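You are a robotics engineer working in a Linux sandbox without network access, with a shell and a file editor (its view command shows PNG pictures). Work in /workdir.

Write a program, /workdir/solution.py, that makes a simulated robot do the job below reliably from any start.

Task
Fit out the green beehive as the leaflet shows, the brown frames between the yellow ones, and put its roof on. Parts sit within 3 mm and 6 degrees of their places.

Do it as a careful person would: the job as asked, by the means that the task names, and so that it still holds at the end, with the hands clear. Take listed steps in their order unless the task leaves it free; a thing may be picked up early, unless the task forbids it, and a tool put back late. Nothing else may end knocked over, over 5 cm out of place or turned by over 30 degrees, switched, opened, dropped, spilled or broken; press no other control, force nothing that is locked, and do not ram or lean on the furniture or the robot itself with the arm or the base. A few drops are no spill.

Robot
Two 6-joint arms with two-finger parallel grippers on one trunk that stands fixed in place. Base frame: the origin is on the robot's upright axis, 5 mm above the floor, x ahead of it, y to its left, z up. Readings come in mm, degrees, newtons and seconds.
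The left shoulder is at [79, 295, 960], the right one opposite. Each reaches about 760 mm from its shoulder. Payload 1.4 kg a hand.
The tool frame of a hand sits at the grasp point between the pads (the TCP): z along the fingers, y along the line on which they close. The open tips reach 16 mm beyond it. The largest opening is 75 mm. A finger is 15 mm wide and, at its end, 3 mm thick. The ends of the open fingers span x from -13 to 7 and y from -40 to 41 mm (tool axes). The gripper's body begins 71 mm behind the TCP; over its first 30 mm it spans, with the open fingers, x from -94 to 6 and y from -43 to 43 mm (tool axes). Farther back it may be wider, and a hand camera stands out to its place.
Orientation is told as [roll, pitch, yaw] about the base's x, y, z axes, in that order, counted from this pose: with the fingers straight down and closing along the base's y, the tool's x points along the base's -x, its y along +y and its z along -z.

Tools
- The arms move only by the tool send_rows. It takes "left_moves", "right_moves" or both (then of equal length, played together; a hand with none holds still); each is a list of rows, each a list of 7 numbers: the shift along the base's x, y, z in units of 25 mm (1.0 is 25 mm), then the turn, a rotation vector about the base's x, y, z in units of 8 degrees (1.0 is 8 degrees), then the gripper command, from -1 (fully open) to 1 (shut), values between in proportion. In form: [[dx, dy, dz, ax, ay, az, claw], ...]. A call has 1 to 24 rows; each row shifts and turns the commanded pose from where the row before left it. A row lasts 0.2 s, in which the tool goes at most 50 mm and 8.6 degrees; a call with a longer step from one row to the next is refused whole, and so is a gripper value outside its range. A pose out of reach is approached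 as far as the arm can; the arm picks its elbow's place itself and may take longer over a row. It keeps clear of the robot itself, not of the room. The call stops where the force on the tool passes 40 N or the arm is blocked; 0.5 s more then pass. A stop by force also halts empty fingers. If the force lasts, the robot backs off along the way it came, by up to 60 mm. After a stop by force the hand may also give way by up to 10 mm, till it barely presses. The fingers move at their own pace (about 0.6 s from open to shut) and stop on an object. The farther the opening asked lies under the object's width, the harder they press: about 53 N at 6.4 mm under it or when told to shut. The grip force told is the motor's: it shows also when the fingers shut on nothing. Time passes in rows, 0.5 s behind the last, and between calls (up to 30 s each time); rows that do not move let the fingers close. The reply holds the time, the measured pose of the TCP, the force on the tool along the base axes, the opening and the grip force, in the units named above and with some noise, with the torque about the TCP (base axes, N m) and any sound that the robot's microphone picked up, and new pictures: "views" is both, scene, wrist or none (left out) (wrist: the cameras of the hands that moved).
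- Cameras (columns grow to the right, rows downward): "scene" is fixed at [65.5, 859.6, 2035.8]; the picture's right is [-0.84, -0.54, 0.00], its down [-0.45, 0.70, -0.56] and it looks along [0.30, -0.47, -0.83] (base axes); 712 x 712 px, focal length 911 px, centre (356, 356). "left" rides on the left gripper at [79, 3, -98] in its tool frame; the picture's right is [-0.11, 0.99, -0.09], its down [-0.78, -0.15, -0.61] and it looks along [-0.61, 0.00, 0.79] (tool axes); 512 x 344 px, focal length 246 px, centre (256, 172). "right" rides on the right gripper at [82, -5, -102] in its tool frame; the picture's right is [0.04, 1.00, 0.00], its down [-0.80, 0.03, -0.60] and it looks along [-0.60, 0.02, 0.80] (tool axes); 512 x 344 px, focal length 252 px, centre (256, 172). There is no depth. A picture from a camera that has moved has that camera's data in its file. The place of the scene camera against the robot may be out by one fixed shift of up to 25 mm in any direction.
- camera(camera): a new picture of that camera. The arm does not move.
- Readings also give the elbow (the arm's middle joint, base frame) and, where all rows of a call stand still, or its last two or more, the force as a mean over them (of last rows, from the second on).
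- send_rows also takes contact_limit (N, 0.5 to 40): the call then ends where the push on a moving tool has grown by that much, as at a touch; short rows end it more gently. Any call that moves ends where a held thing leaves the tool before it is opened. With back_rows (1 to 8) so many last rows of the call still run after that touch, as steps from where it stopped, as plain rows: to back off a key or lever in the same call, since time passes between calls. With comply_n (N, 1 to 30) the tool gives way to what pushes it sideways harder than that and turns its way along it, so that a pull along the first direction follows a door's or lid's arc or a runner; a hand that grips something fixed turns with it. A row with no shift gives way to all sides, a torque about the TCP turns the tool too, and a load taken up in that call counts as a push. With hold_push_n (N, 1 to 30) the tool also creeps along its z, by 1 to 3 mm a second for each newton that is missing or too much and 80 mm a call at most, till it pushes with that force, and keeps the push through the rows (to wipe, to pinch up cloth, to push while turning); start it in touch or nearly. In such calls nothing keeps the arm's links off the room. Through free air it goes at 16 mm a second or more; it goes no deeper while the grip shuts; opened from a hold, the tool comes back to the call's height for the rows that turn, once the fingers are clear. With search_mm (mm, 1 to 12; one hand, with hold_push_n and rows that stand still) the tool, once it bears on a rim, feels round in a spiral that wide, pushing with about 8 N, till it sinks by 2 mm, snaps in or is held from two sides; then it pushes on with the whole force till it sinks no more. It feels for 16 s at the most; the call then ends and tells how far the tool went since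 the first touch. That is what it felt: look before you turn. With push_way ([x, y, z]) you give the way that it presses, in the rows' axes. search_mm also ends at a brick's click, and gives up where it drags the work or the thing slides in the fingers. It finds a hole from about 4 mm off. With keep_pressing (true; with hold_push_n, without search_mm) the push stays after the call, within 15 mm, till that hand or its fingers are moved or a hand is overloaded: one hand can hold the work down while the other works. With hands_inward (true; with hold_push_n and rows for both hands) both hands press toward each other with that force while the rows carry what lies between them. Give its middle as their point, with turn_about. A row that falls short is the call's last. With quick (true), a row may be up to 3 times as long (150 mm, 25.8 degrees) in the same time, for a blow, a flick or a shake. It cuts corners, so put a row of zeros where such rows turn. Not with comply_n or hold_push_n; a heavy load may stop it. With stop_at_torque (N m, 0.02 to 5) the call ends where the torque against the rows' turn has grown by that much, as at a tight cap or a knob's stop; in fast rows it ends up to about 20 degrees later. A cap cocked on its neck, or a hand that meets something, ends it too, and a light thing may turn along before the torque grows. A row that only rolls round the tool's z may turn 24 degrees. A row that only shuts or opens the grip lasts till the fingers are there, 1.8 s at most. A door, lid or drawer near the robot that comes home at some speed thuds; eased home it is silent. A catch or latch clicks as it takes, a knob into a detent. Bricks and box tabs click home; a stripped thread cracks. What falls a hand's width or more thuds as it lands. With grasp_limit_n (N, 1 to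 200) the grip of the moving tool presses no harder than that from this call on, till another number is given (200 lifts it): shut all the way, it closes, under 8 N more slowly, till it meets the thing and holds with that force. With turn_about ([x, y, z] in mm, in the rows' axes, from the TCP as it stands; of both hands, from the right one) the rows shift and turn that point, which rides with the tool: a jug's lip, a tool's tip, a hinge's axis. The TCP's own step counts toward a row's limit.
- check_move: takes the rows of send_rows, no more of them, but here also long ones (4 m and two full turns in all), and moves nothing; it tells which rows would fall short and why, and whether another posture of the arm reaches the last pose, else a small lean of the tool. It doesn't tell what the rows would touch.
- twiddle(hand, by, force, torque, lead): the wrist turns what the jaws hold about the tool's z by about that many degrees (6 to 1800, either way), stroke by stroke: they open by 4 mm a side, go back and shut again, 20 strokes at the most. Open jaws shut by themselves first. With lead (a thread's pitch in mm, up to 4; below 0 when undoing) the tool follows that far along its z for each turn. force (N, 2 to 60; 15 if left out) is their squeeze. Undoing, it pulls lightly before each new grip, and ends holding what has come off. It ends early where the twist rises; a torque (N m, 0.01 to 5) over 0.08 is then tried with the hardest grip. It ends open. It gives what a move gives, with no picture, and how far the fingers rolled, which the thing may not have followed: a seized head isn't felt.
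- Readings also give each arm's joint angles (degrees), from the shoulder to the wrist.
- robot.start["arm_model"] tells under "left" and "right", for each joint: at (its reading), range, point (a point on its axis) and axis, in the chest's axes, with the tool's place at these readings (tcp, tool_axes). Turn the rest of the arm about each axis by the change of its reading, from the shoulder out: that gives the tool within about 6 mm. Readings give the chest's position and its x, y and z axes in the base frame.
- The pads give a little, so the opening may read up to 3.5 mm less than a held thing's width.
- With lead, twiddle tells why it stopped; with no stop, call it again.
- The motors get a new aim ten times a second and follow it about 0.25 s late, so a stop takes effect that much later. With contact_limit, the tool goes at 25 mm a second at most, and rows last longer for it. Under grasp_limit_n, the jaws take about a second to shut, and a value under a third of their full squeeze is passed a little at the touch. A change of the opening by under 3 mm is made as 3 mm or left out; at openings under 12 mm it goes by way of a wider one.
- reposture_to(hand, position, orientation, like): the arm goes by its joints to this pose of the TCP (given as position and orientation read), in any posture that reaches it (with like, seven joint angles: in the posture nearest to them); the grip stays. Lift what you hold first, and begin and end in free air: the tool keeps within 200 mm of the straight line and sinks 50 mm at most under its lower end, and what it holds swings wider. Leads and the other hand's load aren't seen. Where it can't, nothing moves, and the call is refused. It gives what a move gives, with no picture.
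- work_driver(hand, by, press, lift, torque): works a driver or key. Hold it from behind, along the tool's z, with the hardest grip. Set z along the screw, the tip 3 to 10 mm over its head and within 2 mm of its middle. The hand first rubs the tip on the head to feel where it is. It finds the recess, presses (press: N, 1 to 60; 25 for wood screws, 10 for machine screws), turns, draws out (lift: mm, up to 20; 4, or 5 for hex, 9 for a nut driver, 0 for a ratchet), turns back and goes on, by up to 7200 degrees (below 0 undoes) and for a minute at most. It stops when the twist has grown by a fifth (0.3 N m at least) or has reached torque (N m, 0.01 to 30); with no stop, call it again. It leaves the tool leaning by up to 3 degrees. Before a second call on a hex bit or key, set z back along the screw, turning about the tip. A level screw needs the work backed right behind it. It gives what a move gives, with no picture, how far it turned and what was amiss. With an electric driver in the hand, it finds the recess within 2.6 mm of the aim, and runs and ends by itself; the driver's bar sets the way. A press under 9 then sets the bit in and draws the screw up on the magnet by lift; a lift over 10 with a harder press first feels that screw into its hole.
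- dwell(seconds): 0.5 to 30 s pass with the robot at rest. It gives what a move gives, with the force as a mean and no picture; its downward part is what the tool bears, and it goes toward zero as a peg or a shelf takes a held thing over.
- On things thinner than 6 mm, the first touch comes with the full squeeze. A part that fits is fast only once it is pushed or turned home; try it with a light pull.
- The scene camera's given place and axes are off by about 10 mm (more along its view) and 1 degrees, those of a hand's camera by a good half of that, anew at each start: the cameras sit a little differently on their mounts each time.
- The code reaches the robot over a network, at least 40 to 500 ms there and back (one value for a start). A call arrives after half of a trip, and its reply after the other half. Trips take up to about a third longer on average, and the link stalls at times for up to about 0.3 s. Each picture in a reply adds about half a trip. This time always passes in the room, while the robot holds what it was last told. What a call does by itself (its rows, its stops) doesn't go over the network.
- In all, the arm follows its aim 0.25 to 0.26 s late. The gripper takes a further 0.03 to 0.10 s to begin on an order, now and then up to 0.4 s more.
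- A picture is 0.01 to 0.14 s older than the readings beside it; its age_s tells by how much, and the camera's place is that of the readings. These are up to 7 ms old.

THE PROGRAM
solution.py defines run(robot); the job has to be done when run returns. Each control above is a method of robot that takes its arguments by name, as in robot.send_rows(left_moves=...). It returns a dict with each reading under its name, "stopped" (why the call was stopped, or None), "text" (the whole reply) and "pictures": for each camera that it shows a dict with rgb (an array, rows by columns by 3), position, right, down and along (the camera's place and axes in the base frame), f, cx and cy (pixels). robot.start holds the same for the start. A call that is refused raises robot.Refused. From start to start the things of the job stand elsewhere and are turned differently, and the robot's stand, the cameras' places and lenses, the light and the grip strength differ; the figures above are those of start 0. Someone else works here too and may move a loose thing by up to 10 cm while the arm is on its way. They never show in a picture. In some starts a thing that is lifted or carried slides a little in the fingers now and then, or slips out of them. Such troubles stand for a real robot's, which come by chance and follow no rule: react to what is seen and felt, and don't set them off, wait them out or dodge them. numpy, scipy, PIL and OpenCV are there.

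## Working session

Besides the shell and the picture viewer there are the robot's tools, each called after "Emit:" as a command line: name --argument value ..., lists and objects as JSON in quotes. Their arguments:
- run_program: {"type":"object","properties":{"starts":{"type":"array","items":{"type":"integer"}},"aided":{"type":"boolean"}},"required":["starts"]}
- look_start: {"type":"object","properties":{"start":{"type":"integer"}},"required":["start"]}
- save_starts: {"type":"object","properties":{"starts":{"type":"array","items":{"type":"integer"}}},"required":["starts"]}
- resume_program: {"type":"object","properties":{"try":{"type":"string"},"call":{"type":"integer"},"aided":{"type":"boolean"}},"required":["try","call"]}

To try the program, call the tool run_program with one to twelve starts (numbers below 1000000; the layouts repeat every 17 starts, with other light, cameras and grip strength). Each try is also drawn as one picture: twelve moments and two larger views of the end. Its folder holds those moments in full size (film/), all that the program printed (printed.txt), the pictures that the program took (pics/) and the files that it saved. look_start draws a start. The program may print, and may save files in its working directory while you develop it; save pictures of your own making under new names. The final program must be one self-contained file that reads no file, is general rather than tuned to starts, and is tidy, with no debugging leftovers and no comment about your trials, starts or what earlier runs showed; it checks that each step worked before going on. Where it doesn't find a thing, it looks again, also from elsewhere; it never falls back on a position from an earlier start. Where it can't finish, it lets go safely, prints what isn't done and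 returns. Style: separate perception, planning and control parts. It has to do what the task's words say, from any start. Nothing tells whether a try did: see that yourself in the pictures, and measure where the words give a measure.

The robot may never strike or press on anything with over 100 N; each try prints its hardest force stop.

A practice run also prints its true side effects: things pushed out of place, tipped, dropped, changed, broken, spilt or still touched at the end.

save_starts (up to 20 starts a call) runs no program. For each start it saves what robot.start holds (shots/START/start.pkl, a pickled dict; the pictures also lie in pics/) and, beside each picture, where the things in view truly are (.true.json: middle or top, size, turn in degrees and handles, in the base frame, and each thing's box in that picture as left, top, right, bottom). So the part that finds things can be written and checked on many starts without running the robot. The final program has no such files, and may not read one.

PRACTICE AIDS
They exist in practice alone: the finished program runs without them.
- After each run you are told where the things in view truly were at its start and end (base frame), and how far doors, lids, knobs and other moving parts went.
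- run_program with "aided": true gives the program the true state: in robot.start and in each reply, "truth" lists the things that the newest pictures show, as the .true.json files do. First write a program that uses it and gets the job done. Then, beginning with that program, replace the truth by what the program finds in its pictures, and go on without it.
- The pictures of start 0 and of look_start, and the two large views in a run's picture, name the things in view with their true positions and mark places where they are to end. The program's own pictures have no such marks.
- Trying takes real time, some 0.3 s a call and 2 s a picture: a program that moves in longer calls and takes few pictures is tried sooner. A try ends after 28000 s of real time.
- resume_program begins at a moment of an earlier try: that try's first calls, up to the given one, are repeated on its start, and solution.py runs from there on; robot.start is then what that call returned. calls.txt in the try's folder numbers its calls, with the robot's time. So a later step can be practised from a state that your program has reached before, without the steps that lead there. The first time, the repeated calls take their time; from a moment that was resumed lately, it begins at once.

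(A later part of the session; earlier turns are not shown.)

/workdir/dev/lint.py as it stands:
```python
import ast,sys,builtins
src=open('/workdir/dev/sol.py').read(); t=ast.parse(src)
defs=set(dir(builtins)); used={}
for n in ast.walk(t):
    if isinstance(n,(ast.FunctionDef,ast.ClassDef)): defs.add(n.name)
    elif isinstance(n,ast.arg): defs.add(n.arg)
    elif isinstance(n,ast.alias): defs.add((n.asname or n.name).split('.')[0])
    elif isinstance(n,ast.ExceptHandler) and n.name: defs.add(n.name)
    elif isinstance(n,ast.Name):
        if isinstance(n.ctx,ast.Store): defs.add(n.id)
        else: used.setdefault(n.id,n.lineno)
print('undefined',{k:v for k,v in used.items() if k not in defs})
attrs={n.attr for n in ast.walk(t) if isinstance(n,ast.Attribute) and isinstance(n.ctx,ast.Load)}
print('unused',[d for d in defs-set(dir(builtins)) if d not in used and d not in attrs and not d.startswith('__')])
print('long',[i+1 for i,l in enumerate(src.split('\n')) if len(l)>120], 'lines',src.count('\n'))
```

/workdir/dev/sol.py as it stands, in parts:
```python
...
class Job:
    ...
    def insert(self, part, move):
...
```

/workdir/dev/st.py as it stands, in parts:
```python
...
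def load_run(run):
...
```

```bash
cd /workdir; cat src/h_job.py
```

```text
# ======================================================================================================
# The job
# ======================================================================================================

# Postures of the left arm; those of the right arm are their mirror images.
REST = np.array([45, 0, 100, 78, 0, 0]) * DEG
SURVEY = np.array([(38, 10, 90, 78, 0, 10), (8, 10, 90, 78, 0, -6), (-24, 10, 90, 84, 0, 0), (-42, 26, 66, 80, 6, 0),
                   (-14, 38, 52, 70, -8, -8), (-12, 38, 50, 80, -10, 70), (14, 38, 52, 70, 8, 8),
                   (24, 38, 50, 80, 12, -70), (-14, 38, 50, 80, 12, -60)]) * DEG


def mirrored(joints, arm):
    side = SIDES[arm.hand]
    return joints * (side, 1, 1, 1, side, side)


def trace(*args):
    pass


class Job:
    """Goes through the leaflet's steps."""

    ATTEMPTS = 8

    def __init__(self, robot):
        self.world = world = World()
        self.hands = {arm: Hand(robot, world, arm) for arm in world.arms.values()}
        self.eyes, self.planner = Eyes(robot, world), Planner(world)
        self.seated, self.attempts = {}, dict.fromkeys(SEATS, 0)
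        self.obscure = set()  # things that the cameras make out neither where they should be nor elsewhere

    def run(self):
        with suppress(Setback):
            self.survey()
        self.planner.first_poses = {thing: thing.pose for thing in self.world.known() if thing.parent is None}
        order = self.planner.order()
        while seats := [seat for seat in order if seat not in self.seated]:
            if self.attempts[seats[0]] == self.ATTEMPTS:
                print('Not done:', ', '.join(seat.part for seat in seats))
                break
            self.attempt(seats[0])
        self.clear_hands()

    def attempt(self, seat):
        self.attempts[seat] += 1
        try:
            self.take_stock(seat)
            self.fit(seat)
        except Setback as setback:
            print(f'Setback: {setback}.')
            trace('SETBACK', setback)
        for arm, hand in self.hands.items():
            part = self.world.held_by(arm)
            if part and hand.gap < 1.2:
                hand.servo.bear(0)
                self.world.let_fall(part)
                part.misses += 1
        with suppress(Setback):
            if seat.ends_stage and seat in self.seated:
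                self.inspect()
            self.review()

    def clear_hands(self):
        for arm in sorted(self.hands, key=lambda arm: not self.world.held_by(arm)) * 3:
            with suppress(Setback):
                self.free_hand(arm)
        for arm in list(self.hands) * 2:
            with suppress(Setback):
                self.park(arm)

    # ---- looking

    def survey(self):
        inventory, pictures = Inventory(self.eyes), []
        for round_number, least_share in enumerate((0.58, 0.55, 0.5)):
            shots = [shot for hand in self.hands.values() for shot in self.tour(hand, again=round_number > 0)]
            pictures += [self.eyes.develop(shot) for shot in shots + [self.eyes.shoot('scene')]]
            inventory.complete(pictures, least_share)
            trace('survey', inventory.missing())
            if not inventory.missing():
                return

    def tour(self, hand, again):
        """Pictures from high above the table. The first ones, with open fingers, tell how the camera sits."""
        arm, shots = hand.arm, []
        changes = again * self.planner.random.uniform(-1, 1, SURVEY.shape) * (12, 0, 0, 6, 8, 35) * DEG
        for joints in mirrored(SURVEY + changes, arm):
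            if len(shots) == 4 and not again:
                arm.camera_mount = find_camera_mount(shots, arm.camera_mount)
                hand.set_gap(4)
            hand.swing([joints])
            shots.append(self.eyes.shoot(arm.hand))
        hand.swing([mirrored(REST, arm)])
        return shots

    def candidates(self, seat):
        parts = [part for part in self.world.named(seat.part) if part not in self.seated.values()]
        return [part for part in parts if part.parent in self.hands] or parts

    def is_amiss(self, thing, times=1):
        return thing.misses >= times and thing not in self.obscure

    def take_stock(self, seat):
        """Finds out what has become of the things that a step needs."""
        for arm in self.hands:
            if self.world.held_by(arm) not in self.candidates(seat):
                self.free_hand(arm)
        for part in [self.world[seat.host]] + self.candidates(seat):
            if not part.known:
                raise Setback(f'the {part.name} was not found')
            for thing in reversed(part.stack):
                if self.is_amiss(thing) and not self.seek(thing):
                    if thing is part and thing.parent not in self.hands and thing not in self.seated.values():
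                        raise Setback(f'the {thing.name} is lost')
                    self.obscure.add(thing)

    def inspect(self):
        """Looks the hive over from several sides, before the next part covers those in it."""
        spot = carry(self.world['hive'].pose, np.array([[0, FRONT / 2, RIM]]))[0]
        for part in self.eyes.doubtful(self.seated.values(), self.views(self.arms_for(spot)[0], spot)):
            part.misses = 2

    def review(self):
        """Looks closely at the fitted parts that seem out of place. Those that are have to be fitted again."""
        if any(part and not HANDLING[part.name].stands for part in map(self.world.held_by, self.hands)):
            return
        for seat, part in list(self.seated.items()):
            if self.is_amiss(part, 2) or not seat.holds(part, self.world):
                if not self.seek(part):
                    print(f'The {part.name} cannot be made out in its place, nor elsewhere.')
                    self.obscure.add(part)
                trace('seated', part, seat, self.world)
                if not seat.holds(part, self.world):
                    print(f'Setback: the {part.name} does not sit right.')
                    trace('SETBACK', f'the {part.name} does not sit right')
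                    del self.seated[seat]

    def arms_for(self, spot):
        return sorted(self.hands, key=lambda arm: (bool(self.world.held_by(arm)), length(spot - arm.foot.pose[:3, 3])))

    def views(self, arm, spot, alone=True):
        pictures = []
        if alone:
            self.park(self.world.other(arm))
        for joints in self.planner.viewpoints(arm, spot):
            with suppress(Setback):
                self.travel(arm, joints)
                pictures.append(self.eyes.picture(arm.hand))
        return pictures

    def seek(self, thing):
        """Looks from several sides for a thing that may not be where it was. Returns whether it was found."""
        seat = next((seat for seat, part in self.seated.items() if part is thing), None)
        loose, pictures = thing.parent not in self.hands, []
        for arm in [arm for arm in self.arms_for(thing.middle) if arm is not thing.parent]:
            pictures += self.views(arm, thing.middle, loose)
            support = self.eyes.examine(thing, pictures, seat)
            found = support.share > FAIR or seat and not support.under(FAIR) \
                or loose and self.eyes.search(thing, pictures + [self.eyes.picture('scene')], 60 * len(pictures) + 20)
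            trace('sought', thing.name, f'{support.share:.2f}/{support.expected:.0f}', found, thing.middle.round())
            if found:
                thing.misses = 0
                return True
        return False

    def confirm(self, arms, *things):
        """Looks with the arms' cameras and makes sure that the things are about where they were."""
        places = {each: each.middle for thing in things for each in thing.stack}
        self.eyes.look(arms, list(places))
        for thing in things:
            if self.is_amiss(thing) or length(thing.middle - places[thing]) > 20:
                raise Setback(f'the {thing.name} is not where it was')

    # ---- moving

    def way(self, arm, joints):
        load = self.world.held_by(arm)
        room = Room(self.world, arm, arm.posture.gap, load and (load, load.local_pose), in_transit=True)
        for margin in (24, 15, 8) * bool(np.isfinite(joints).all()):
            corners = find_path(room, arm.posture.joints, joints, self.planner.random, margin)
            if corners:
                return corners
        raise Setback(f'no free way for the {arm.hand} arm')

    def travel(self, arm, joints):
        self.hands[arm].swing(self.way(arm, joints)[1:])

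    def approach(self, arm, tool):
        """Travels to a tool pose, with a stop short of it to see whether the table is still as it was."""
        goal = arm.joints_for(tool)
        self.eyes.check_table()
        corners = short_of_end(self.way(arm, goal), 110)
        if len(corners) > 1:
            places = {thing: thing.middle for thing in self.world.known() if thing.parent is None}
            self.hands[arm].swing(corners[1:])
            self.eyes.look([arm])
            self.eyes.check_table()
            for thing, place in places.items():
                if length(thing.middle - place) > 20:
                    raise Setback(f'the {thing.name} has been moved')
        self.travel(arm, goal)

    def park(self, arm):
        if length(arm.posture.joints - mirrored(REST, arm)) > 5 * DEG:
            self.travel(arm, mirrored(REST, arm))

    # ---- handling

    def fit(self, seat):
        parts = self.candidates(seat)
        self.keep_hive_in_reach()
        for _ in range(5):
            move = self.planner.next_move(parts, seat) or self.making_room(parts[0], seat)
            if move is None:
                break
            self.carry_out(move)
            if move.seat:
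                return
            parts = [move.part] if move.part in parts else parts
        raise Setback(f'no way to bring the {seat.part} to its place')

    def keep_hive_in_reach(self):
        """Of all parts the roof needs the most reach, and the hive can be hauled only while it is open."""
        hive, roof = self.world['hive'], self.world['roof']
        rating = partial(self.planner.placing_cost, roof, SEATS[-1])
        if roof.known and not any(map(self.world.held_by, self.hands)) and rating() > 4:
            move = self.planner.haul([hive], rating)
            if move:
                self.carry_out(move)

    def making_room(self, part, seat):
        """A Move that hauls something nearer or out of the way, or None."""
        if part.parent in self.hands:
            return self.planner.put_away(part) if HANDLING[part.name].stands else None
        rating, spot = max((partial(self.planner.picking_cost, part), part.middle),
                           (partial(self.planner.placing_cost, part, seat), seat.pose(self.world)[:3, 3]),
                           key=lambda pair: pair[0]())
        things = sorted((thing for thing in self.world.known() if thing.parent is None),
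                        key=lambda thing: length(thing.middle - spot) - thing.shape.radius)
        return self.planner.haul(things[:3], rating)

    def carry_out(self, move):
        part, arm = move.part, move.grip.arm
        trace('move', move)
        try:
            self.park(self.world.other(arm))
            if move.hauled:
                return self.haul(part, move)
            if part.parent is not arm:
                self.pick(part, move)
            deliver = self.insert if move.seat else self.hand_over if move.taker else self.set_down
            return deliver(part, move)
        except Setback:
            self.planner.failures.append(move)
            raise

    def free_hand(self, arm):
        part = self.world.held_by(arm)
        if part:
            self.carry_out(self.planner.put_away(part))

    def take_hold(self, part, grip, rising):
        arm, hand = grip.arm, self.hands[grip.arm]
        gap = self.planner.opening(grip, part)
        pads = PAD_MIDDLE + grid((-8, 8), (-grip.width / 2, grip.width / 2), [0])
        hand.set_gap(gap)
        self.approach(arm, backed_off(part.pose @ grip.tool, 45 if rising else 70, rising))
        self.confirm([arm], part)
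        for distance, slack in ((22, (3, 0.2 * (gap - grip.width), 5)), (0, (1.3, 0.8, 1.5))):
            hand.glide(backed_off(part.pose @ grip.tool, distance, rising))
            self.confirm([arm], part)
            tool = backed_off(part.pose @ grip.tool, distance, rising)
            hand.settle(tool, pads, tool[:3, :3].T / np.c_[slack].T)
        trace('before grasp', part, grip)
        hand.set_gap(0)
        if abs(hand.gap - grip.width + 1) > 4 or hand.gap < 1.2:
            hand.set_gap(gap)
            hand.glide(backed_off(arm.pose, 45, rising))
            raise Setback(f'the {part.name} is not between the fingers')
        # The pads bring the part to their middle and turn it parallel to themselves.
        slid = twist_of(inverse(arm.pose) @ part.pose @ grip.tool) * (1, 0, 1, 0, 1, 0)
        part.put(arm.pose @ moved(slid) @ inverse(grip.tool), (1, 0.5, 1, 1, 1.5, 1), arm, arm.pose)
        hand.servo.bear(HANDLING[part.name].weight, carry(part.local_pose, part.shape.core[None])[0])

    def let_go(self, arm, part, host, rising=1):
        hand = self.hands[arm]
        gap = self.planner.opening(Grip(arm, inverse(part.pose) @ arm.pose, hand.gap), part)
        hand.servo.bear(0)
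        hand.relax()
        hand.set_gap(gap)
        if part.parent is arm:
            part.put(part.pose, (1, 1, 1.5, 1, 1, 1), host, placed(part.middle))
        hand.glide(backed_off(arm.pose, 45 if rising else 70, rising))

    def pick(self, part, move):
        """Takes hold of a part and lifts it, unless it only needs pushing home."""
        arm, lift, hosts = move.grip.arm, self.planner.lift(part), part.stack[1:]
        self.take_hold(part, move.grip, 1)
        if not (move.seat and move.seat.has_taken(part, self.world)):
            pull_out(self.hands[arm], part, lift, Z if 'slide' in part.name else None)
        for thing in hosts + [part]:
            thing.stir(1.5)
        self.confirm([arm], part)
        trace('lifted', part, move.grip)

    def haul(self, thing, move):
        arm = move.grip.arm
        self.take_hold(thing, move.grip, 1)
        del self.planner.first_poses[thing]
        try:
            self.hands[arm].tug(move.pose @ inverse(thing.local_pose))
        finally:
            self.let_go(arm, thing, None)
            thing.put(moved(twist_of(thing.pose) * (1, 1, 0, 0, 0, 1)), (4, 4, 0, 0, 0, 3))
        self.confirm([arm], thing)
        trace('hauled', (twist_of(inverse(move.pose) @ thing.pose) / np.repeat((1, DEG), 3)).round(1))

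    def bring(self, part, pose):
        self.approach(part.parent, pose @ inverse(part.local_pose))
        part.stir(1)

    def post_lookout(self, move):
        """Brings the idle arm's camera to where it can watch. Returns that arm in a list, or an empty list."""
        idle, joints = self.world.other(move.grip.arm), self.planner.lookout(move)
        trace('lookout', joints is not None and (joints / DEG).round())
        if joints is not None:
            with suppress(Setback):
                self.hands[idle].set_gap(4)
                self.travel(idle, joints)
                return [idle]
        return []

    def insert(self, part, move):
        world, arm, seat, host = self.world, part.parent, move.seat, self.world[move.seat.host]
        if not seat.has_taken(part, world):
            self.bring(part, placed(seat.exit(world)) @ move.pose)
            self.eyes.look([arm], [part] + host.stack)
        watchers = [arm] + self.post_lookout(move)

        def watch():
            part.stir(0.3)
            for thing in host.stack:
                thing.stir(0.2 if thing.parent else 0.6)
            self.confirm(watchers, part, host.stack[-1])

        insertion = Insertion(self.hands[arm], part, seat, watch)
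        watch()
        try:
            insertion.run()
        except Setback:
            # Pulling a tight part out again would lift its host.
            if not (seat.tight and seat.has_taken(part, world)):
                insertion.withdraw()
                raise
        self.let_go(arm, part, host)
        host.stack[-1].stir(0.6)
        part.misses = 2 * self.eyes.examine(part, [self.eyes.picture(each.hand) for each in watchers], seat).under(FAIR)
        trace('seated', part, seat, world)
        self.seated[seat] = part

    def set_down(self, part, move):
        arm = part.parent
        self.bring(part, placed(Planner.SET_DOWN) @ move.pose)
        self.eyes.look([arm], [part])
        self.hands[arm].glide(placed(-2.5 * Z) @ move.pose @ inverse(part.local_pose), free=False)
        self.let_go(arm, part, None)
        self.confirm([arm], part)

    def hand_over(self, part, move):
        giver = part.parent
        self.bring(part, move.pose)
        self.confirm([giver], part)
        self.take_hold(part, move.taker, 0)
        self.let_go(giver, part, None, 0)
        part.stir(1.5)
        self.confirm([move.taker.arm], part)


def run(robot):
    Job(robot).run()
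```

```bash
cd /workdir; cat src/g_control.py
```

```text
# ======================================================================================================
# Control
# ======================================================================================================

ROW_UNITS = np.array([25.0] * 3 + [8 * DEG] * 3)
MOST_ROWS = 24


class Setback(Exception):
    """Something did not go as planned, so the step has to be looked at anew."""


class Servo:
    """Learns where the soft, rubbing joints of an arm come to rest against their command."""

    STIFFNESS = np.array([80, 80, 80, 10, 10, 10])  # N m for a radian
    FRICTION = np.array([0.35, 0.19, 0.19, 0.086, 0.089, 0.074])  # N m
    LOAD_FRICTION = np.array([0.1, 0.1, 0.1, 0.03, 0.03, 0.03])
    JERK = np.array([0.06, 0.1, 0.09, 0.16, 0.12, 0.12]) * DEG
    AIMING_ERROR = 0.7
    DRIFT = np.diag([1, 1, 1, 0.15 * DEG, 0.15 * DEG, 0.15 * DEG]) ** 2

    def __init__(self):
        self.belief = Belief()
        self.friction = self.belief.add(np.full(6, 0.08), 1)
        self.sag = self.belief.add(np.full(6, 0.06 * DEG), np.array([0, 0.13, 0.1, 0, 0, 0]) * DEG)
        self.drift = self.belief.add(np.zeros(6))
        self.weight = self.belief.add([0])
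        self.load_middle = np.zeros(3)

    def bear(self, weight, middle=(0, 0, 0)):
        self.belief.fade(self.weight, 0, (0.25 * weight) ** 2)
        self.belief.mean[self.weight], self.load_middle = weight, np.asarray(middle, float)

    def let_drift(self, amount):
        """The robot's aim wanders off the sum of the rows, here by about so many mm."""
        self.belief.fade(self.drift, 1, self.DRIFT * amount ** 2)

    @staticmethod
    def _turns_for_tool(frames):
        """In columns: the turns of the joints that shift the tool along each axis, and turn it about each."""
        return np.linalg.pinv(joint_twists(placed(-frames[6, :3, 3]) @ frames).T)

    @classmethod
    def scatter(cls, joints):
        """In columns: the chance errors with which a move ends, as turns of the joints."""
        return np.c_[np.diag(cls.JERK), cls.AIMING_ERROR * cls._turns_for_tool(link_frames(joints))[:, :3]]

    def _slopes(self, joints, ways):
        frames = link_frames(joints)
        levers = joint_twists(frames) @ np.r_[-Z, np.cross(Z, carry(frames[6], self.load_middle[None])[0])] / 1e3
        loads = np.abs(gravity_torques(frames) + levers * self.belief.mean[self.weight])
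        lags = ways * (self.FRICTION + self.LOAD_FRICTION * loads) / self.STIFFNESS
        return np.c_[-np.diag(lags), np.eye(6), self._turns_for_tool(frames), levers / self.STIFFNESS]

    def aim(self, joints, ways, push):
        """The command that brings the joints, turning in these ways, to these angles and pushes the load down."""
        slopes = self._slopes(joints, ways)
        return joints - slopes @ self.belief.mean + slopes[:, self.weight] @ [push]

    def learn(self, joints, aim, ways):
        """Takes in where the joints that have turned in these ways through free air have come to rest."""
        belief, went = self.belief, ways != 0
        slopes, scatter = self._slopes(joints, ways)[went], self.scatter(joints)[went]
        misses, noise = (joints - aim)[went] - slopes @ belief.mean, scatter @ scatter.T
        surprise = misses @ np.linalg.solve(slopes @ belief.cov @ slopes.T + noise, misses)
        belief.observe(slopes, misses, noise * max(1, (6 + surprise) / (6 + went.sum())))


def squares(matrices):
    return (matrices ** 2).sum((1, 2))


def eased(shares):
    return shares ** 2 * (3 - 2 * shares)


def paced(corners):
    """One set of joint angles for each row along a way, slow near its corners."""
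    rows = []
    for first, last in zip(corners, corners[1:]):
        tools = link_frames(np.linspace(first, last, 9))[:, 6]
        steps = twist_of(inverse(tools[:-1]) @ tools[1:])
        count = 8 * max(length(steps[:, :3]).max() / 28, length(steps[:, 3:]).max() / (5 * DEG))
        shares = np.linspace(0, 1, 3 + int(max(count, np.abs(last - first).max() / (6 * DEG))))[1:, None]
        rows += list(first + (last - first) * eased(shares))
    return np.array(rows)


class Hand:
    """Moves one arm and its gripper, and keeps the world's postures up to date."""

    ALLOWED_TURN = 1.2 * DEG

    def __init__(self, robot, world, arm):
        self.robot, self.world, self.arm, self.name = robot, world, arm, arm.hand
        self.servo = Servo()
        self.command, self.claw = read_tool(robot.start, self.name), -1.0
        arm.take_posture(Posture(read_joints(robot.start, self.name), FULL_GAP))
        arm.trust_reading()
        arm.camera_mount = inverse(placed(SHOULDERS[self.name]) @ self.command) \
            @ read_camera(robot.start['pictures'][self.name])

    @property
    def joints(self):
        return self.arm.posture.joints

    @property
    def gap(self):
        return self.arm.posture.gap

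    def _read(self, reply):
        for name, arm in self.world.arms.items():
            joints = read_joints(reply, name)
            play = np.clip(arm.posture.play - (joints[0] - arm.posture.joints[0]) / arm.PLAY, -1, 1)
            strain = Servo.STIFFNESS * np.nan_to_num(joints - solve_joints(self.command)) * (not reply['stopped'])
            arm.take_posture(Posture(joints, reply[name + '_finger_gap'], play,
                                     strain if arm is self.arm else arm.posture.strain))

    def _rows(self, aims):
        poses = [self.command]
        for pose in link_frames(np.clip(aims, JOINT_LOW - 4 * DEG * (np.arange(6) == 2), JOINT_HIGH))[:, 6]:
            step = twist_of(inverse(poses[-1]) @ pose) / ROW_UNITS
            poses += list(between(poses[-1], pose, 2 + int(max(length(step[:3]) / 1.9, length(step[3:]))))[1:])
        poses = np.array(poses)
        turns = Rotation.from_matrix(poses[1:, :3, :3] @ poses[:-1, :3, :3].swapaxes(1, 2)).as_rotvec()
        steps = np.c_[np.diff(poses[:, :3, 3], axis=0), turns] / ROW_UNITS
        return np.c_[steps, np.full(len(steps), self.claw)], poses[1:]

    def _send(self, aims):
        rows, poses = self._rows(np.vstack([aims, aims[-1]]))
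        self.servo.let_drift(np.hypot(0.1, 0.004 * np.linalg.norm(rows[:, :3] * ROW_UNITS[:3])))
        for some in np.array_split(np.arange(len(rows)), -(-len(rows) // MOST_ROWS)):
            reply = self.robot.send_rows(**{self.name + '_moves': rows[some].tolist()})
            self.command = moved(twist_of(poses[some[-1]]))
            self._read(reply)
            if reply['stopped'] or any('out of reach' in key for key in reply):
                self._start_afresh(reply)
                raise Setback(f"the {self.name} arm was stopped: {reply['stopped'] or 'out of reach'}")

    def _start_afresh(self, reply):
        """After a stop the robot's commanded pose is unknown, so it is set to where the tool is."""
        self.command = read_tool(reply, self.name)
        self.servo.let_drift(2)
        with suppress(self.robot.Refused):
            self._read(self.robot.reposture_to(hand=self.name, position=reply[self.name + '_position'],
                                               orientation=reply[self.name + '_orientation']))

    def follow(self, path, free=False, urge=0.0, pushes=0.0):
        """Goes through rows of joint angles, through `free` air or not.

        Each joint is led ahead by what its friction, give and play take; a sudden step needs less of that.
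        """
        if not np.isfinite(path).all():
            raise Setback(f'the {self.name} arm does not reach')
        before, lead = self.joints, 1 if len(path) > 1 else 0.85
        aims, ways, marks, last_turns = [], np.zeros(6), before, before
        for joints, push in zip(path, np.broadcast_to(pushes, len(path))):
            going = np.abs(joints - marks) > 0.7 * Servo.JERK
            last_turns = np.where(going & ((joints - marks) * ways < 0), marks, last_turns)
            ways, marks = np.where(going, np.sign(joints - marks), ways), np.where(going, joints, marks)
            aim = self.servo.aim(joints, lead * ways, push)
            aim += self.arm.GIVE * (self.arm.posture.strain - Servo.STIFFNESS * (joints - aim))
            aim[0] += abs(ways[0]) * (ways[0] + self.arm.posture.play) * self.arm.PLAY
            aims.append(aim + ways * urge)
        self._send(np.array(aims))
        if free:
            went = self.joints - last_turns
            sure = np.abs(went) > np.where(last_turns == before, 0.5 * Servo.JERK, 0.8 * DEG)
            self.servo.learn(self.joints, aims[-1], lead * np.where(sure, np.sign(went), ways * (last_turns == before)))

    def swing(self, corners):
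        """Goes through free air by way of some postures."""
        self.follow(paced([self.joints, *corners]), free=True)

    def glide(self, tool, free=True):
        """Goes straight to a tool pose."""
        step = twist_of(inverse(self.arm.pose) @ tool)
        count = 4 + int(max(length(step[:3]) / 9, length(step[3:]) / (3 * DEG)))
        self.follow(self.arm.joints_for(self.arm.pose @ moved(step * eased(np.linspace(0, 1, count)[1:, None]))), free)

    def wriggle(self, tool, sway, push=0.0):
        """Goes to a tool pose, swaying by a twist so that a held part does not wedge. A push swells and fades."""
        shares = np.linspace(0, 1, MOST_ROWS)[1:]
        twists = np.outer(shares, twist_of(inverse(self.arm.pose) @ tool)) + np.outer(np.sin(8 * np.pi * shares), sway)
        self.follow(self.arm.joints_for(self.arm.pose @ moved(twists)),
                    pushes=push * np.interp(shares, (0, 0.5, 0.75, 0.95), (0, 1, 1, 0)))

    def tug(self, tool):
        """Goes to a tool pose against a drag, by leading the joints ever farther ahead."""
        goal = ahead = self.arm.joints_for(tool)
        for _ in range(4):
            self.follow(np.linspace(self.joints, ahead, 12)[1:])
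            if length((self.arm.pose - tool)[:3, 3]) < 6:
                return
            ahead = ahead + 0.7 * (goal - self.joints)

    def settle(self, tool, points, gauge, nudges=5):
        """Nudges the tool till the points that ride on it are near enough to where `tool` has them.

        The rows of `gauge` turn a miss into shares of what is allowed. Joints move in jerks, so each
        nudge moves as few as will do.
        """
        choices, urge = grid(*[(0, 1)] * 6)[:, None], np.zeros(6)
        for _ in range(nudges):
            before, pose = self.joints, self.arm.pose
            spots, axes = carry(pose, points), joint_twists(self.arm.frames(before))[:, 3:]
            misses = np.r_[((carry(tool, points) - spots) @ gauge.T).ravel(),
                           twist_of(tool @ inverse(pose))[3:] / self.ALLOWED_TURN][:, None]
            slopes = np.c_[(self.arm.velocities(spots) @ gauge.T).reshape(6, -1), axes / self.ALLOWED_TURN].T * choices
            normal = slopes.swapaxes(1, 2) @ slopes
            turns = np.linalg.solve(normal + 1e-4 * np.trace(normal[-1]) * np.eye(6), slopes.swapaxes(1, 2) @ misses)
            left = squares(slopes @ turns - misses) + 0.3 * squares(slopes @ Servo.scatter(before))
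            if np.abs(misses).max() < 1 or left.min() > 0.85 * left[0]:
                return
            turn = turns[left.argmin(), :, 0]
            self.follow((before + np.sign(turn) * np.maximum(np.abs(turn), 0.8 * Servo.JERK))[None], True, urge)
            trace('nudge', self, before, turn, urge, np.abs(misses).max())
            stuck = np.abs(self.joints - before) < 0.3 * np.abs(turn)
            urge = np.where(stuck, urge + 0.6 * Servo.JERK, 0)

    def relax(self):
        """Stops pressing on whatever the hand touches."""
        self.follow(self.joints[None])

    def set_gap(self, gap):
        self.claw = float(np.clip(1 - 2 * gap / FULL_GAP, -1, 1))
        self.follow(np.tile(self.joints, (4, 1)))


def sway_of(part, axis):
    """The twist of the tool that turns a held part a little about one of its own axes."""
    return adjoint(part.local_pose) @ np.r_[0, 0, 0, axis * min(2.5 * DEG, 2 / part.shape.radius)]


def pull_out(hand, part, way, sway_axis):
    tool = placed(way) @ hand.arm.pose
    if sway_axis is None:
        hand.glide(tool)
    else:
        hand.wriggle(tool, sway_of(part, sway_axis))


class Insertion:
    """Brings a held part straight into its seat. Before each gate it lines the part up without touching.

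    Offsets are told from the seat, along the two axes across the way in and along the way out.
    """

    STROKE, STEP = 6.0, 32.0

    def __init__(self, hand, part, seat, watch):
        self.hand, self.part, self.seat, self.watch = hand, part, seat, watch
        self.own_axes = np.array([X, np.cross(seat.way_out, X), seat.way_out])
        self.random = np.random.default_rng()

    @property
    def goal(self):
        return self.seat.pose_for(self.part, self.hand.world)

    @property
    def axes(self):
        return self.own_axes @ self.seat.pose(self.hand.world)[:3, :3].T

    def offsets(self, points):
        return (carry(self.part.pose, points) - carry(self.goal, points)) @ self.axes.T

    def tool(self, left, aside=(0, 0)):
        return placed(np.r_[aside, left] @ self.axes) @ self.goal @ inverse(self.part.local_pose)

    def section(self, gate):
        """The corners, on the part, of the section that enters the gate."""
        heights = self.part.corners @ self.own_axes[2]
        return self.part.corners[heights < heights.mean()] + gate.depth * self.part.scale * self.own_axes[2]

    def run(self):
        if not self.seat.has_taken(self.part, self.hand.world):
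            for gate in self.seat.gates:
                self._enter(gate)
        if not self._go_home():
            raise Setback(f'the {self.part.name} does not go home')
        if min(self.seat.gates[-1].play) > 2:
            self._centre()

    def withdraw(self):
        way_out = self.seat.exit(self.hand.world)
        done = self.offsets(self.part.corners)[:, 2].min()
        pull_out(self.hand, self.part, unit(way_out) * max(length(way_out) - done, 0),
                 self.own_axes[1] if self.seat.guided else None)

    def _look(self):
        """A part that seems askew is not turned straight here, where it would take its neighbours along."""
        self.watch()
        if not self.seat.tight and length(twist_of(inverse(self.goal) @ self.part.pose)[3:]) > 5 * DEG:
            raise Setback(f'the {self.part.name} hangs askew')

    def _push(self, force):
        """A tight part is only twisted, since tipping would prise it out."""
        if self.seat.tight:
            way = -(self.offsets(self.part.corners).mean(0) + 2.5 * Z) @ self.axes
            self.hand.wriggle(placed(way) @ self.hand.arm.pose, sway_of(self.part, self.own_axes[2]), force)
        else:
            self.hand.wriggle(self.tool(-2.5), sway_of(self.part, self.own_axes[1]), force)

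    def _go_home(self):
        """Whether the part gets home. The push grows as far as the seat bears it, unless it shoves the hive along."""
        hive = self.hand.world['hive']
        place = hive.middle
        for force in [None] * (not self.seat.guided and not self.seat.tight) + list(self.seat.pushes):
            if force is None:
                self._advance(-1.5)
            else:
                self._push(force)
            self._look()
            trace(f'home {force}', self, self.part.corners)
            left = self.offsets(self.part.corners)[:, 2]
            if left.mean() + left.min() < 2.6:
                return True
            if length(hive.middle - place) > 8:
                break
        return False

    def _centre(self):
        """Brings a part with much play to the middle of its seat."""
        corners = self.part.corners
        for _ in range(3):
            if length(self.offsets(corners).mean(0) / (1.5, 1.5, 3)) < 1:
                return
            self.hand.settle(self.tool(0.5), carry(self.part.local_pose, corners), self.axes / [[0.9], [0.9], [1.5]])
            self._look()
            trace('centred', self, corners)

    def _advance(self, left, aside=(0, 0)):
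        start = self.offsets(self.part.corners)[:, 2].mean()
        for stop in np.linspace(start, left, 2 + int(max(start - left, 0) / self.STEP))[1:]:
            self.hand.glide(self.tool(stop, aside), free=stop > 0)
            if length(self.offsets(self.part.corners).mean(0) - (*aside, max(stop, 0))) > 9:
                trace('caught', self, self.part.corners)
                raise Setback(f'the {self.part.name} catches on something')

    def _enter(self, gate):
        """Each stroke that fails tells where the gate is less likely to be, and how strokes veer."""
        distance, section = gate.distance * self.part.scale, self.section(gate)
        hover, veers = 4 + 0.012 * length(np.ptp(section, axis=0)), [(0, 0)]
        places = self.random.standard_t(2, (300, 2)).clip(-6, 6) * 0.5 * min(gate.play)
        places, odds = np.vstack([(0, 0), places, -places]) + (0, gate.porch), np.ones(601)

        def fitting(aims):
            return np.exp(-(((places - aims) / gate.play) ** 4).sum(-1))

        for _ in range(9):
            aim = places[(fitting(places[:, None]) @ odds - length(places - places[0])).argmax()] - np.mean(veers, 0)
            self._advance(distance + hover, aim)
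            self._look()
            trace(f'hover {distance:.1f} aim {aim.round(1)}', self, section)
            stroke, aim = self._line_up(section, np.r_[aim, distance], hover, gate.play)
            trace(f'lined {aim.round(1)}', self, section)
            self._thrust(stroke, section, distance - 3)
            self._look()
            trace('stroke', self, section)
            landed = self.offsets(section)[:, :2].mean(0)
            astray = (np.abs(landed - places[0]) - gate.play).max()
            if self.seat.tight and astray < 0.9:  # it may be stuck in the very mouth of its hole
                self._go_home()
            offsets = self.offsets(section)
            if offsets[:, 2].max() < distance - 1.8 and astray < 2.5:
                if gate.porch:
                    self.hand.glide(self.tool(offsets[:, 2].mean() - 1, (0, -2)), free=False)
                    trace('lowered', self, section)
                return
            veers.append(np.clip(landed - aim, -3, 3) / 2)
            odds *= 1 - 0.65 * fitting(aim + veers[-1])
        raise Setback(f'the {self.part.name} does not go in')

    def _thrust(self, stroke, section, enough):
        """Turns the joints by the stroke, and once more with some urge if friction has left them short."""
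        goal = self.hand.joints + stroke
        for urge in (0, 3 * Servo.JERK):
            rest = (goal - self.hand.joints) * (stroke != 0)
            self.hand.follow(self.hand.joints + np.linspace(0, rest, 4)[1:], urge=urge)
            if self.offsets(section)[:, 2].max() < enough:
                return

    def _line_up(self, section, entry, hover, play):
        """Returns the turn of the joints that takes the section through the gate, and where it will enter."""
        turn, drift = self._plain_stroke(carry(self.part.pose, section))
        across = np.c_[np.eye(2), drift]
        gauge = np.vstack([across / (0.4 * np.c_[play].T + 0.1), Z / 2.5]) @ self.axes
        self.hand.settle(self.tool(entry[2] + hover, entry[:2] - hover * drift),
                         carry(self.part.local_pose, section), gauge, 9)
        offset = self.offsets(section).mean(0) - entry * Z
        return turn * (offset[2] + self.STROKE), across @ offset

    def _plain_stroke(self, spots):
        """The turn of as few joints as will move the spots a mm inward, and how far they drift meanwhile."""
        choices = grid(*[(0, 1)] * 6)[1:, None]
        motions = self.hand.arm.velocities(spots) @ self.axes.T
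        common = motions.mean(1)
        slopes = np.c_[common, 3 * (motions - common[:, None]).reshape(6, -1)].T * choices
        wanted = np.r_[-Z, np.zeros(spots.size)][:, None]
        turns = np.linalg.solve(slopes.swapaxes(1, 2) @ slopes + 250 * np.eye(6), slopes.swapaxes(1, 2) @ wanted)
        stray = slopes[:, :2] @ Servo.scatter(self.hand.joints)
        turn = turns[(12 * squares(slopes @ turns - wanted) + squares(stray) + 0.5 * squares(choices)).argmin(), :, 0]
        motion = turn @ common
        return turn / -motion[2], motion[:2] / -motion[2]
```

```bash
cd /workdir; sed -n 95,125p src/a_geometry.py; cat tmp/fs.py; cat dev/st.py; grep -h DROP runs/018_start100?/trace.txt | head -50
```

```text
# ======================================================================================================
# Models: the robot
# ======================================================================================================

SIDES = {'left': 1, 'right': -1}
SHOULDERS = {hand: np.array([60.0, 300 * side, 960]) for hand, side in SIDES.items()}
# For each joint: the offset from the joint before, the axis, and the sense of the turn.
LINKS = [((0, 0, 0), 2, 1), ((20, 0, 0), 1, 1), ((0, 0, 264), 1, 1),
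         ((-60, 0, 245), 1, 1), ((0, 0, 74), 0, -1), ((0, 0, 0), 2, -1)]
FLANGE_TO_TOOL = placed((44, 0, 166.3))
JOINT_LOW = np.array([-145, -86, 22, -88, -88, -118]) * DEG
JOINT_HIGH = np.array([145, 116, 173, 88, 88, 118]) * DEG
# The link that bears a mass, the mass's place on it, and its kilograms.
MASSES = [(1, (0, 0, 132), 1.47), (2, (-54, 0, 122), 0.98), (3, (-55, 0, 62), 0.47),
          (4, (0, 0, 0), 0.40), (5, (0, 0, 75), 0.55)]
FULL_GAP = 75.0
PAD_MIDDLE = np.array([-1.5, 0, 9])
# Sections through a finger in the tool frame: z, x of its back and its front, and its thickness.
FINGER = np.array([[16.3, -5.7, 5.1, 2.3], [9, -12.8, 7.1, 2.3], [0, -20, 6.7, 4.2], [-10, -27.4, 6.7, 5.9],
                   [-20, -36.5, 7.1, 9.1], [-30, -49, 7.2, 13.4], [-40, -63, 7.2, 17.6],
                   [-49, -93, 7.2, 21.2], [-62, -94, 7.2, 23]])


def link_frames(joints):
    """The frames of the six links and of the tool, from the foot of the arm."""
    frame, frames = np.eye(4), []
    for index, (offset, axis, sense) in enumerate(LINKS):
        step = turned(axis, sense * joints[..., index])
        step[..., :3, 3] = offset
        frame = frame @ step
import sys; sys.path.insert(0,'/workdir/dev')
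from st import *
run,i,a,b=sys.argv[1].split(':'); run=run.replace('_','_start'); W,_,_=state(run,int(i)); pics=pictures_of(W,run,range(int(a),int(b)+1)); print([(p.call,getattr(p.carrier,'hand','s')[0]) for p in pics])
T=Tracker(W)
for p in pics: T.absorb(p)
t=W[sys.argv[2]]; t0=time.time(); ok=FallenFinder(T,t,pics).find_near(200); print(ok,round(time.time()-t0),carry(inverse(W.base.pose),t.middle[None]).round(),t.pose[2,:3].round(2),t.parent and t.parent.name,[(x['centre'],x['tilt']) for x in load_run(run)[1][pics[-1].call][2]['truth'] if sys.argv[2] in x['name']])
ims=[]
for pic in pics:
    with W.at(pic.postures): s=carry(inverse(pic.pose),t.middle[None])
    if pic.size[0]!=512: continue
    p=pic.pixels(s)[0]; sc=3; im=cv2.copyMakeBorder(overlay(W,pic,sc,mask=False),400,400,400,400,0); c=np.clip(pic.size*sc-(p+.5)*sc,-200,pic.size*sc+200).astype(int)+400; ims.append(im[c[1]-130:c[1]+130,c[0]-130:c[0]+130].copy())
tile(ims[:6],min(6,len(ims)))
print({n:len(s.rests()) for n,s in SHAPES.items() if n in HANDLING})
import sys,zlib,functools; sys.path.insert(0,'/workdir/dev')
from rp import *
@functools.cache
def load_run(run):
    d=glob.glob(f'/workdir/runs/{run}')[0]; L=pickle.load(open(d+'/log.pkl','rb')); notes={}
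    files={c:sorted(glob.glob(f'{d}/pics/*_{c}.png'),key=lambda f:int(f.split('/')[-1].split('_')[0])) for c in('left','right','scene')}
    for _,_,r in L['calls']:
        if isinstance(r,dict):
            for c,p in r['pictures'].items(): p['file']=files[c].pop(0) if files[c] else None
    with open(d+'/notes.pkl','rb') as f:
        while True:
            try: n=pickle.load(f)
            except EOFError: break
            notes[n[0]]=n
    return d,L['calls'],notes,L['events']
def world_from(st):
    W=World(); n=len(st['mean']); W.belief.mean=st['mean'].copy(); c=np.zeros((n,n)); c[np.triu_indices(n)]=st['cov']; W.belief.cov=c+c.T-np.diag(np.diag(c))
    for t,(name,p,a,m) in zip(W.things,st['things']): t.name,t.anchor,t.misses=name,a,m; t.parent=None if p is None else W.arms[p] if isinstance(p,str) else W.things[p]
    W.table=st['table']; W.scene_camera.anchor=st['scene']; W.scene_camera.parent=W.base
    for h,(j,g,p,m,*x) in st['arms'].items(): W.arms[h].posture=Posture(j,g,p,*x); W.arms[h].camera_mount=m
    return W
def picture_at(W,run,i):
    d,calls,notes,_=load_run(run); c,p=next(iter(with_rgb(d,i,calls[i][2])['pictures'].items()))
    E=Eyes.__new__(Eyes); E.world=W; E.palettes={}
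    return E.develop({**p,'camera':c,'postures':{h:a.posture for h,a in W.arms.items()}})
def state(run,i,after=True):
    d,calls,notes,_=load_run(run); i=max(k for k in notes if k<=i); _,cam,st,mean,*x=notes[i]
    W=world_from(pickle.loads(zlib.decompress(st)))
    for h,q in (x[0].items() if x else ()): W.arms[h].posture=Posture(**q)
    pic=picture_at(W,run,i)
    if x: pic.surface_mean=x[1]
    if after: W.belief.mean=mean.copy()
    return W,pic,calls[i][2].get('truth')
def pictures_of(W,run,idx):
    d,calls,notes,_=load_run(run); out=[]; E=Eyes.__new__(Eyes); E.world=W; E.palettes={}
    for i in idx:
        if calls[i][0]!='camera': continue
        r=next(calls[k][2] for k in range(i,-1,-1) if isinstance(calls[k][2],dict) and 'left_position' in calls[k][2]); c,p=next(iter(with_rgb(d,i,calls[i][2])['pictures'].items()))
        out.append(E.develop({**p,'camera':c,'postures':{h:Posture(read_joints(r,h),r[h+'_finger_gap']) for h in SIDES}})); out[-1].call=i
        pal=next((n[5] for n in notes.values() if n[1]==c and len(n)>5),None)
        if pal is not None: out[-1].surface_mean[2:]=pal[2:]
    return out
if __name__=='__main__':
    sc=float(sys.argv[1]); ims=[]
    for a in sys.argv[2:]:
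        run,i=a.split(':'); W,pic,_=state(run.replace('_','_start'),int(i)); ims.append(overlay(W,pic,sc,mask=False))
    tile(ims,max(1,min(len(ims),int(1600/512/sc))),labels=sys.argv[2:])
79 DROP 7 float 63 79 0.81 True [498. 198.  37.]
119 DROP 10 feed bung 103 119 0.61 True [ 312. -477.   14.]
160 DROP 11 cell plug 144 160 0.80 True [ 268. -179.   12.]
198 DROP 3 landing board 182 198 0.88 True [356. -29.  11.]
240 DROP 4 entrance slide 225 240 0.25 True [364.  16.  -2.]
286 DROP 5 vent slide 272 286 0.32 True [364. 216.  10.]
323 DROP 6 feeder 307 323 0.78 True [631. 115.  41.]
359 DROP 8 excluder 345 359 0.51 False [ 488. -421.   68.]
406 DROP 13 brood frame 388 406 0.65 True [556. -47.  78.]
450 DROP 14 honey frame 435 450 0.50 False [560. -79.  87.]
488 DROP 9 crown board 471 488 0.83 True [ 294. -400.   13.]
525 DROP 12 roof 510 525 0.42 True [652. 283.  30.]
84 DROP 10 feed bung 70 84 0.72 True [ 222. -405.   12.]
127 DROP 11 cell plug 111 127 0.64 True [ 320. -322.   13.]
171 DROP 3 landing board 156 171 0.86 True [486.  73.  10.]
212 DROP 4 entrance slide 195 212 0.30 True [609. 166.  -3.]
258 DROP 5 vent slide 240 258 0.39 True [397. -21.   9.]
302 DROP 6 feeder 285 302 0.80 True [694.  24.  38.]
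342 DROP 8 excluder 325 342 0.23 False [ 481. -377.  155.]
379 DROP 13 brood frame 365 379 0.27 False [ 481. -306.  153.]
421 DROP 9 crown board 403 421 0.77 True [ 270. -342.   12.]
457 DROP 12 roof 442 457 0.79 True [726. 206.  30.]
78 DROP 7 float 64 78 0.84 True [375. 378.  35.]
119 DROP 10 feed bung 102 119 0.77 True [ 545. -189.   11.]
160 DROP 11 cell plug 145 160 0.61 True [397.  75.  12.]
194 DROP 3 landing board 180 194 0.87 True [364. 117.  10.]
231 DROP 4 entrance slide 214 231 0.32 False [324. 225.  27.]
275 DROP 5 vent slide 257 275 0.23 True [434. 160.  30.]
319 DROP 6 feeder 302 319 0.68 True [570.  82.  85.]
360 DROP 8 excluder 344 360 0.22 False [556. 128. 163.]
404 DROP 15 brood frame 389 404 0.22 True [529. 168.  74.]
443 DROP 9 crown board 426 443 0.86 True [ 469. -136.   12.]
475 DROP 12 roof 466 475 0.81 True [407. 563.  29.]
81 DROP 7 float 65 81 0.80 True [381. 363.  39.]
122 DROP 10 feed bung 107 122 0.77 True [ 543. -286.   12.]
159 DROP 11 cell plug 146 159 0.60 True [351.  63.  11.]
196 DROP 3 landing board 179 196 0.88 True [347. 150.  12.]
235 DROP 4 entrance slide 220 235 0.43 True [609. 431.  11.]
285 DROP 6 feeder 269 285 0.58 True [550.  56.  94.]
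320 DROP 8 excluder 306 320 0.56 True [ 731. -146.   73.]
364 DROP 13 brood frame 345 364 0.51 False [683. -92.  76.]
403 DROP 15 honey frame 387 403 0.24 False [ 735. -162.  165.]
449 DROP 9 crown board 433 449 0.80 True [536. 136. 161.]
479 DROP 12 roof 470 479 0.72 True [387. 512.  33.]
```

```bash
cd /workdir; cat dev/x2.py; cat tmp/v2.py; cat env.sh; cat build.py
```

```text
import os
_S = int(os.getcwd().rsplit('start', 1)[1])
def _drop_run(self):
    self.survey(); W = self.world; rnd = np.random.default_rng(_S)
    for k in (4, 11, 12, 0, 1, 2, 3, 5, 6, 8, 10, 13):
        seat = SEATS[k]; part = self.candidates(seat)[0]
        try:
            move = self.planner.next_move([part], seat)
            if not move: continue
            arm = move.grip.arm; hand = self.hands[arm]; trace('move', move)
            self.park(W.other(arm)); self.pick(part, move)
            if move.seat and k not in (4, 13) and rnd.random() < (.7 if k in (1, 2, 6, 10, 11) else .3): self.bring(part, placed(seat.exit(W)) @ move.pose)
            else: hand.glide(placed(rnd.normal(size=3) * (8, 8, 0) + 5 * Z) @ arm.pose)
        except Setback as e: trace('SETBACK', e)
        if part.parent not in self.hands: continue
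        try:
            hand.set_gap(hand.gap + 14); hand.set_gap(0); hand.servo.bear(0)
            if hand.gap > 1.2: self.let_go(arm, part, None)
            W.let_fall(part); pics = []
            for a in (arm, W.other(arm)):
                with suppress(Setback):
                    self.park(W.other(a))
                    for joints in self.planner.viewpoints(a, part.middle):
                        self.travel(a, joints); pics.append(self.eyes.picture(a.hand))
            pics.append(self.eyes.picture('scene'))
            s = self.eyes.examine(part, pics[:-1]); f = s.share > .55 or self.eyes.search(part, pics, 130)
            trace('DROP', W.things.index(part), part.name, pics[0].call, pics[-1].call, f'{s.share:.2f}', f, part.middle.round())
        except Setback as e: trace('SETBACK', e)
if _S >= 1000: Job.run = _drop_run
import sys; sys.path.insert(0,'/workdir/tmp')
from v1 import *
import sol
for s in eval(sys.argv[1]):
    W,pics,truth,notes=survey_of(s); T=Tracker(W); I=Inventory(T)
    og=Finder._guesses; ab=Tracker.absorb
    if len(sys.argv)>2:
        def g(self,*a):
            t0=time.time(); r=og(self,*a); print(self.thing.name)
            for p,v in r:
                print('  try',p[:2,3],round(np.degrees(np.arctan2(p[1,0],p[0,0]))),[pics.index(x) for x in v],end=' ')
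                def a2(self,p,th=None):
                    r=ab(self,p,th); t=total(r.values()); print(f'{t.found:.0f}/{t.expected:.0f}',end=' '); return r
                Tracker.absorb=a2
                try: yield p,v
                finally: Tracker.absorb=ab; print()
        Finder._guesses=g
    t0=time.time(); I.complete(pics); Finder._guesses=og; print('==',s,'time',round(time.time()-t0),'scale',W['hive'].scale,truth[0]['size'][0]/246,'table',-W.base.pose[2,3],truth[0]['foot_top_z'][0])
    print('; '.join(e if isinstance(e,str) else f'{e[0][:6]} {e[1][0]:.0f},{e[1][1]:.0f},{e[1][2]:.0f} {e[2]:.0f}' for e in errors(W,truth)))
    tile([overlay(W,pics[i],1.25,mask=False) for i in (0,2,4,6,7,11,14,16,21)],3)
export OMP_NUM_THREADS=1 OPENBLAS_NUM_THREADS=1
import sys,glob
s=''.join(open(f).read() for f in sorted(glob.glob('/workdir/src/*.py')))
open('/workdir/dev/sol.py','w').write(s)
if len(sys.argv)>1:
    for f in sys.argv[1:]:
        if f!='final': s+='\n\n'+open('/workdir/dev/'+f+'.py').read()
    open('/workdir/solution.py','w').write(s)
```

```bash
cd /workdir; sed -i 's/-88, -88, -118\]/-88, -88, -116]/; s/88, 88, 118\]/88, 88, 116]/' src/a_geometry.py; python build.py; . ./env.sh; python dev/lint.py; cp -r src bak/src_v7a; cat tmp/tz.py; python - <<'E'
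import sys; sys.path.insert(0,'dev')
from st import *
d,calls,notes,ev=load_run('018_start1000')
for x in calls[240][2]['truth'][:20]: print({k:v for k,v in x.items() if k not in('box',)})
print(sorted(k for k in notes if 200<k<260))
E
```

```text
undefined {}
unused ['GOOD', '_', 'args']
long [] lines 2907
import sys; sys.path.insert(0,'/workdir/dev')
from st import *
run=sys.argv[1].replace('_','_start'); d,calls,notes,ev=load_run(run); last={}
for i in range(int(sys.argv[2]),min(len(calls),int(sys.argv[3])+1)):
    r=calls[i][2]
    for t in (r.get('truth') or []) if isinstance(r,dict) else []:
        if any(k in t['name'] for k in sys.argv[4:]):
            v=([round(x) for x in t['centre']],round(t['yaw']),t.get('tilt',0))
            if last.get(t['name'])!=v: print(i,t['name'],*v)
            last[t['name']]=v
{'name': 'hive box', 'centre': [539.0, -72.0, 812.0], 'size': [240.0, 168.0, 140.0], 'yaw': -85.0, 'tilt': 0, 'foot_top_z': [742.0, 882.0]}
{'name': 'honey frame', 'centre': [499.0, -342.0, 814.0], 'size': [18.0, 121.0, 104.0], 'yaw': 79.0, 'tilt': 0, 'foot_top_z': [762.0, 866.0]}
{'name': 'brood frame', 'centre': [492.0, -379.0, 814.0], 'size': [18.0, 121.0, 104.0], 'yaw': 79.0, 'tilt': 0, 'foot_top_z': [762.0, 866.0]}
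{'name': 'brood frame', 'centre': [471.0, -489.0, 814.0], 'size': [18.0, 121.0, 104.0], 'yaw': -101.0, 'tilt': 0, 'foot_top_z': [762.0, 866.0]}
{'name': 'honey frame', 'centre': [478.0, -452.0, 814.0], 'size': [18.0, 121.0, 104.0], 'yaw': -101.0, 'tilt': 0, 'foot_top_z': [762.0, 866.0]}
{'name': 'queen excluder', 'centre': [485.0, -415.0, 808.0], 'size': [12.0, 121.0, 115.0], 'yaw': 79.0, 'tilt': 0, 'foot_top_z': [751.0, 866.0]}
{'name': 'syrup feeder', 'centre': [617.0, 106.0, 783.0], 'size': [47.0, 121.0, 82.0], 'yaw': -87.0, 'tilt': 0, 'foot_top_z': [742.0, 824.0]}
{'name': 'cork float', 'centre': [495.0, 198.0, 779.0], 'size': [38.0, 90.0, 74.0], 'yaw': -122.0, 'tilt': 0, 'foot_top_z': [742.0, 817.0]}
{'name': 'crown board', 'centre': [294.0, -402.0, 755.0], 'size': [224.0, 121.0, 25.0], 'yaw': -100.0, 'tilt': 0, 'foot_top_z': [742.0, 768.0]}
{'name': 'cell plug', 'centre': [265.0, -181.0, 754.0], 'size': [30.0, 30.0, 24.0], 'yaw': -85.0, 'tilt': 0, 'foot_top_z': [742.0, 767.0]}
{'name': 'feed bung', 'centre': [310.0, -477.0, 759.0], 'size': [39.0, 39.0, 24.0], 'yaw': 106.0, 'tilt': 25, 'foot_top_z': [737.0, 781.0]}
{'name': 'hive roof', 'centre': [634.0, 286.0, 772.0], 'size': [257.0, 154.0, 61.0], 'yaw': -28.0, 'tilt': 0, 'foot_top_z': [742.0, 803.0]}
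{'name': 'entrance slide', 'centre': [362.0, 16.0, 758.0], 'size': [39.0, 24.0, 59.0], 'yaw': 71.0, 'tilt': 92, 'foot_top_z': [742.0, 773.0]}
{'name': 'vent slide', 'centre': [380.0, 156.0, 777.0], 'size': [39.0, 24.0, 59.0], 'yaw': -101.0, 'tilt': 2, 'foot_top_z': [747.0, 807.0]}
{'name': 'landing board', 'centre': [352.0, -31.0, 753.0], 'size': [69.0, 51.0, 22.0], 'yaw': -97.0, 'tilt': 0, 'foot_top_z': [742.0, 764.0]}
{'name': 'slide holder', 'centre': [380.0, 125.0, 756.0], 'size': [125.0, 52.0, 28.0], 'yaw': -101.0, 'tilt': 0, 'foot_top_z': [742.0, 770.0]}
[205, 208, 210, 212, 215, 218, 225, 227, 229, 234, 236, 239, 247, 250, 252, 256]
```

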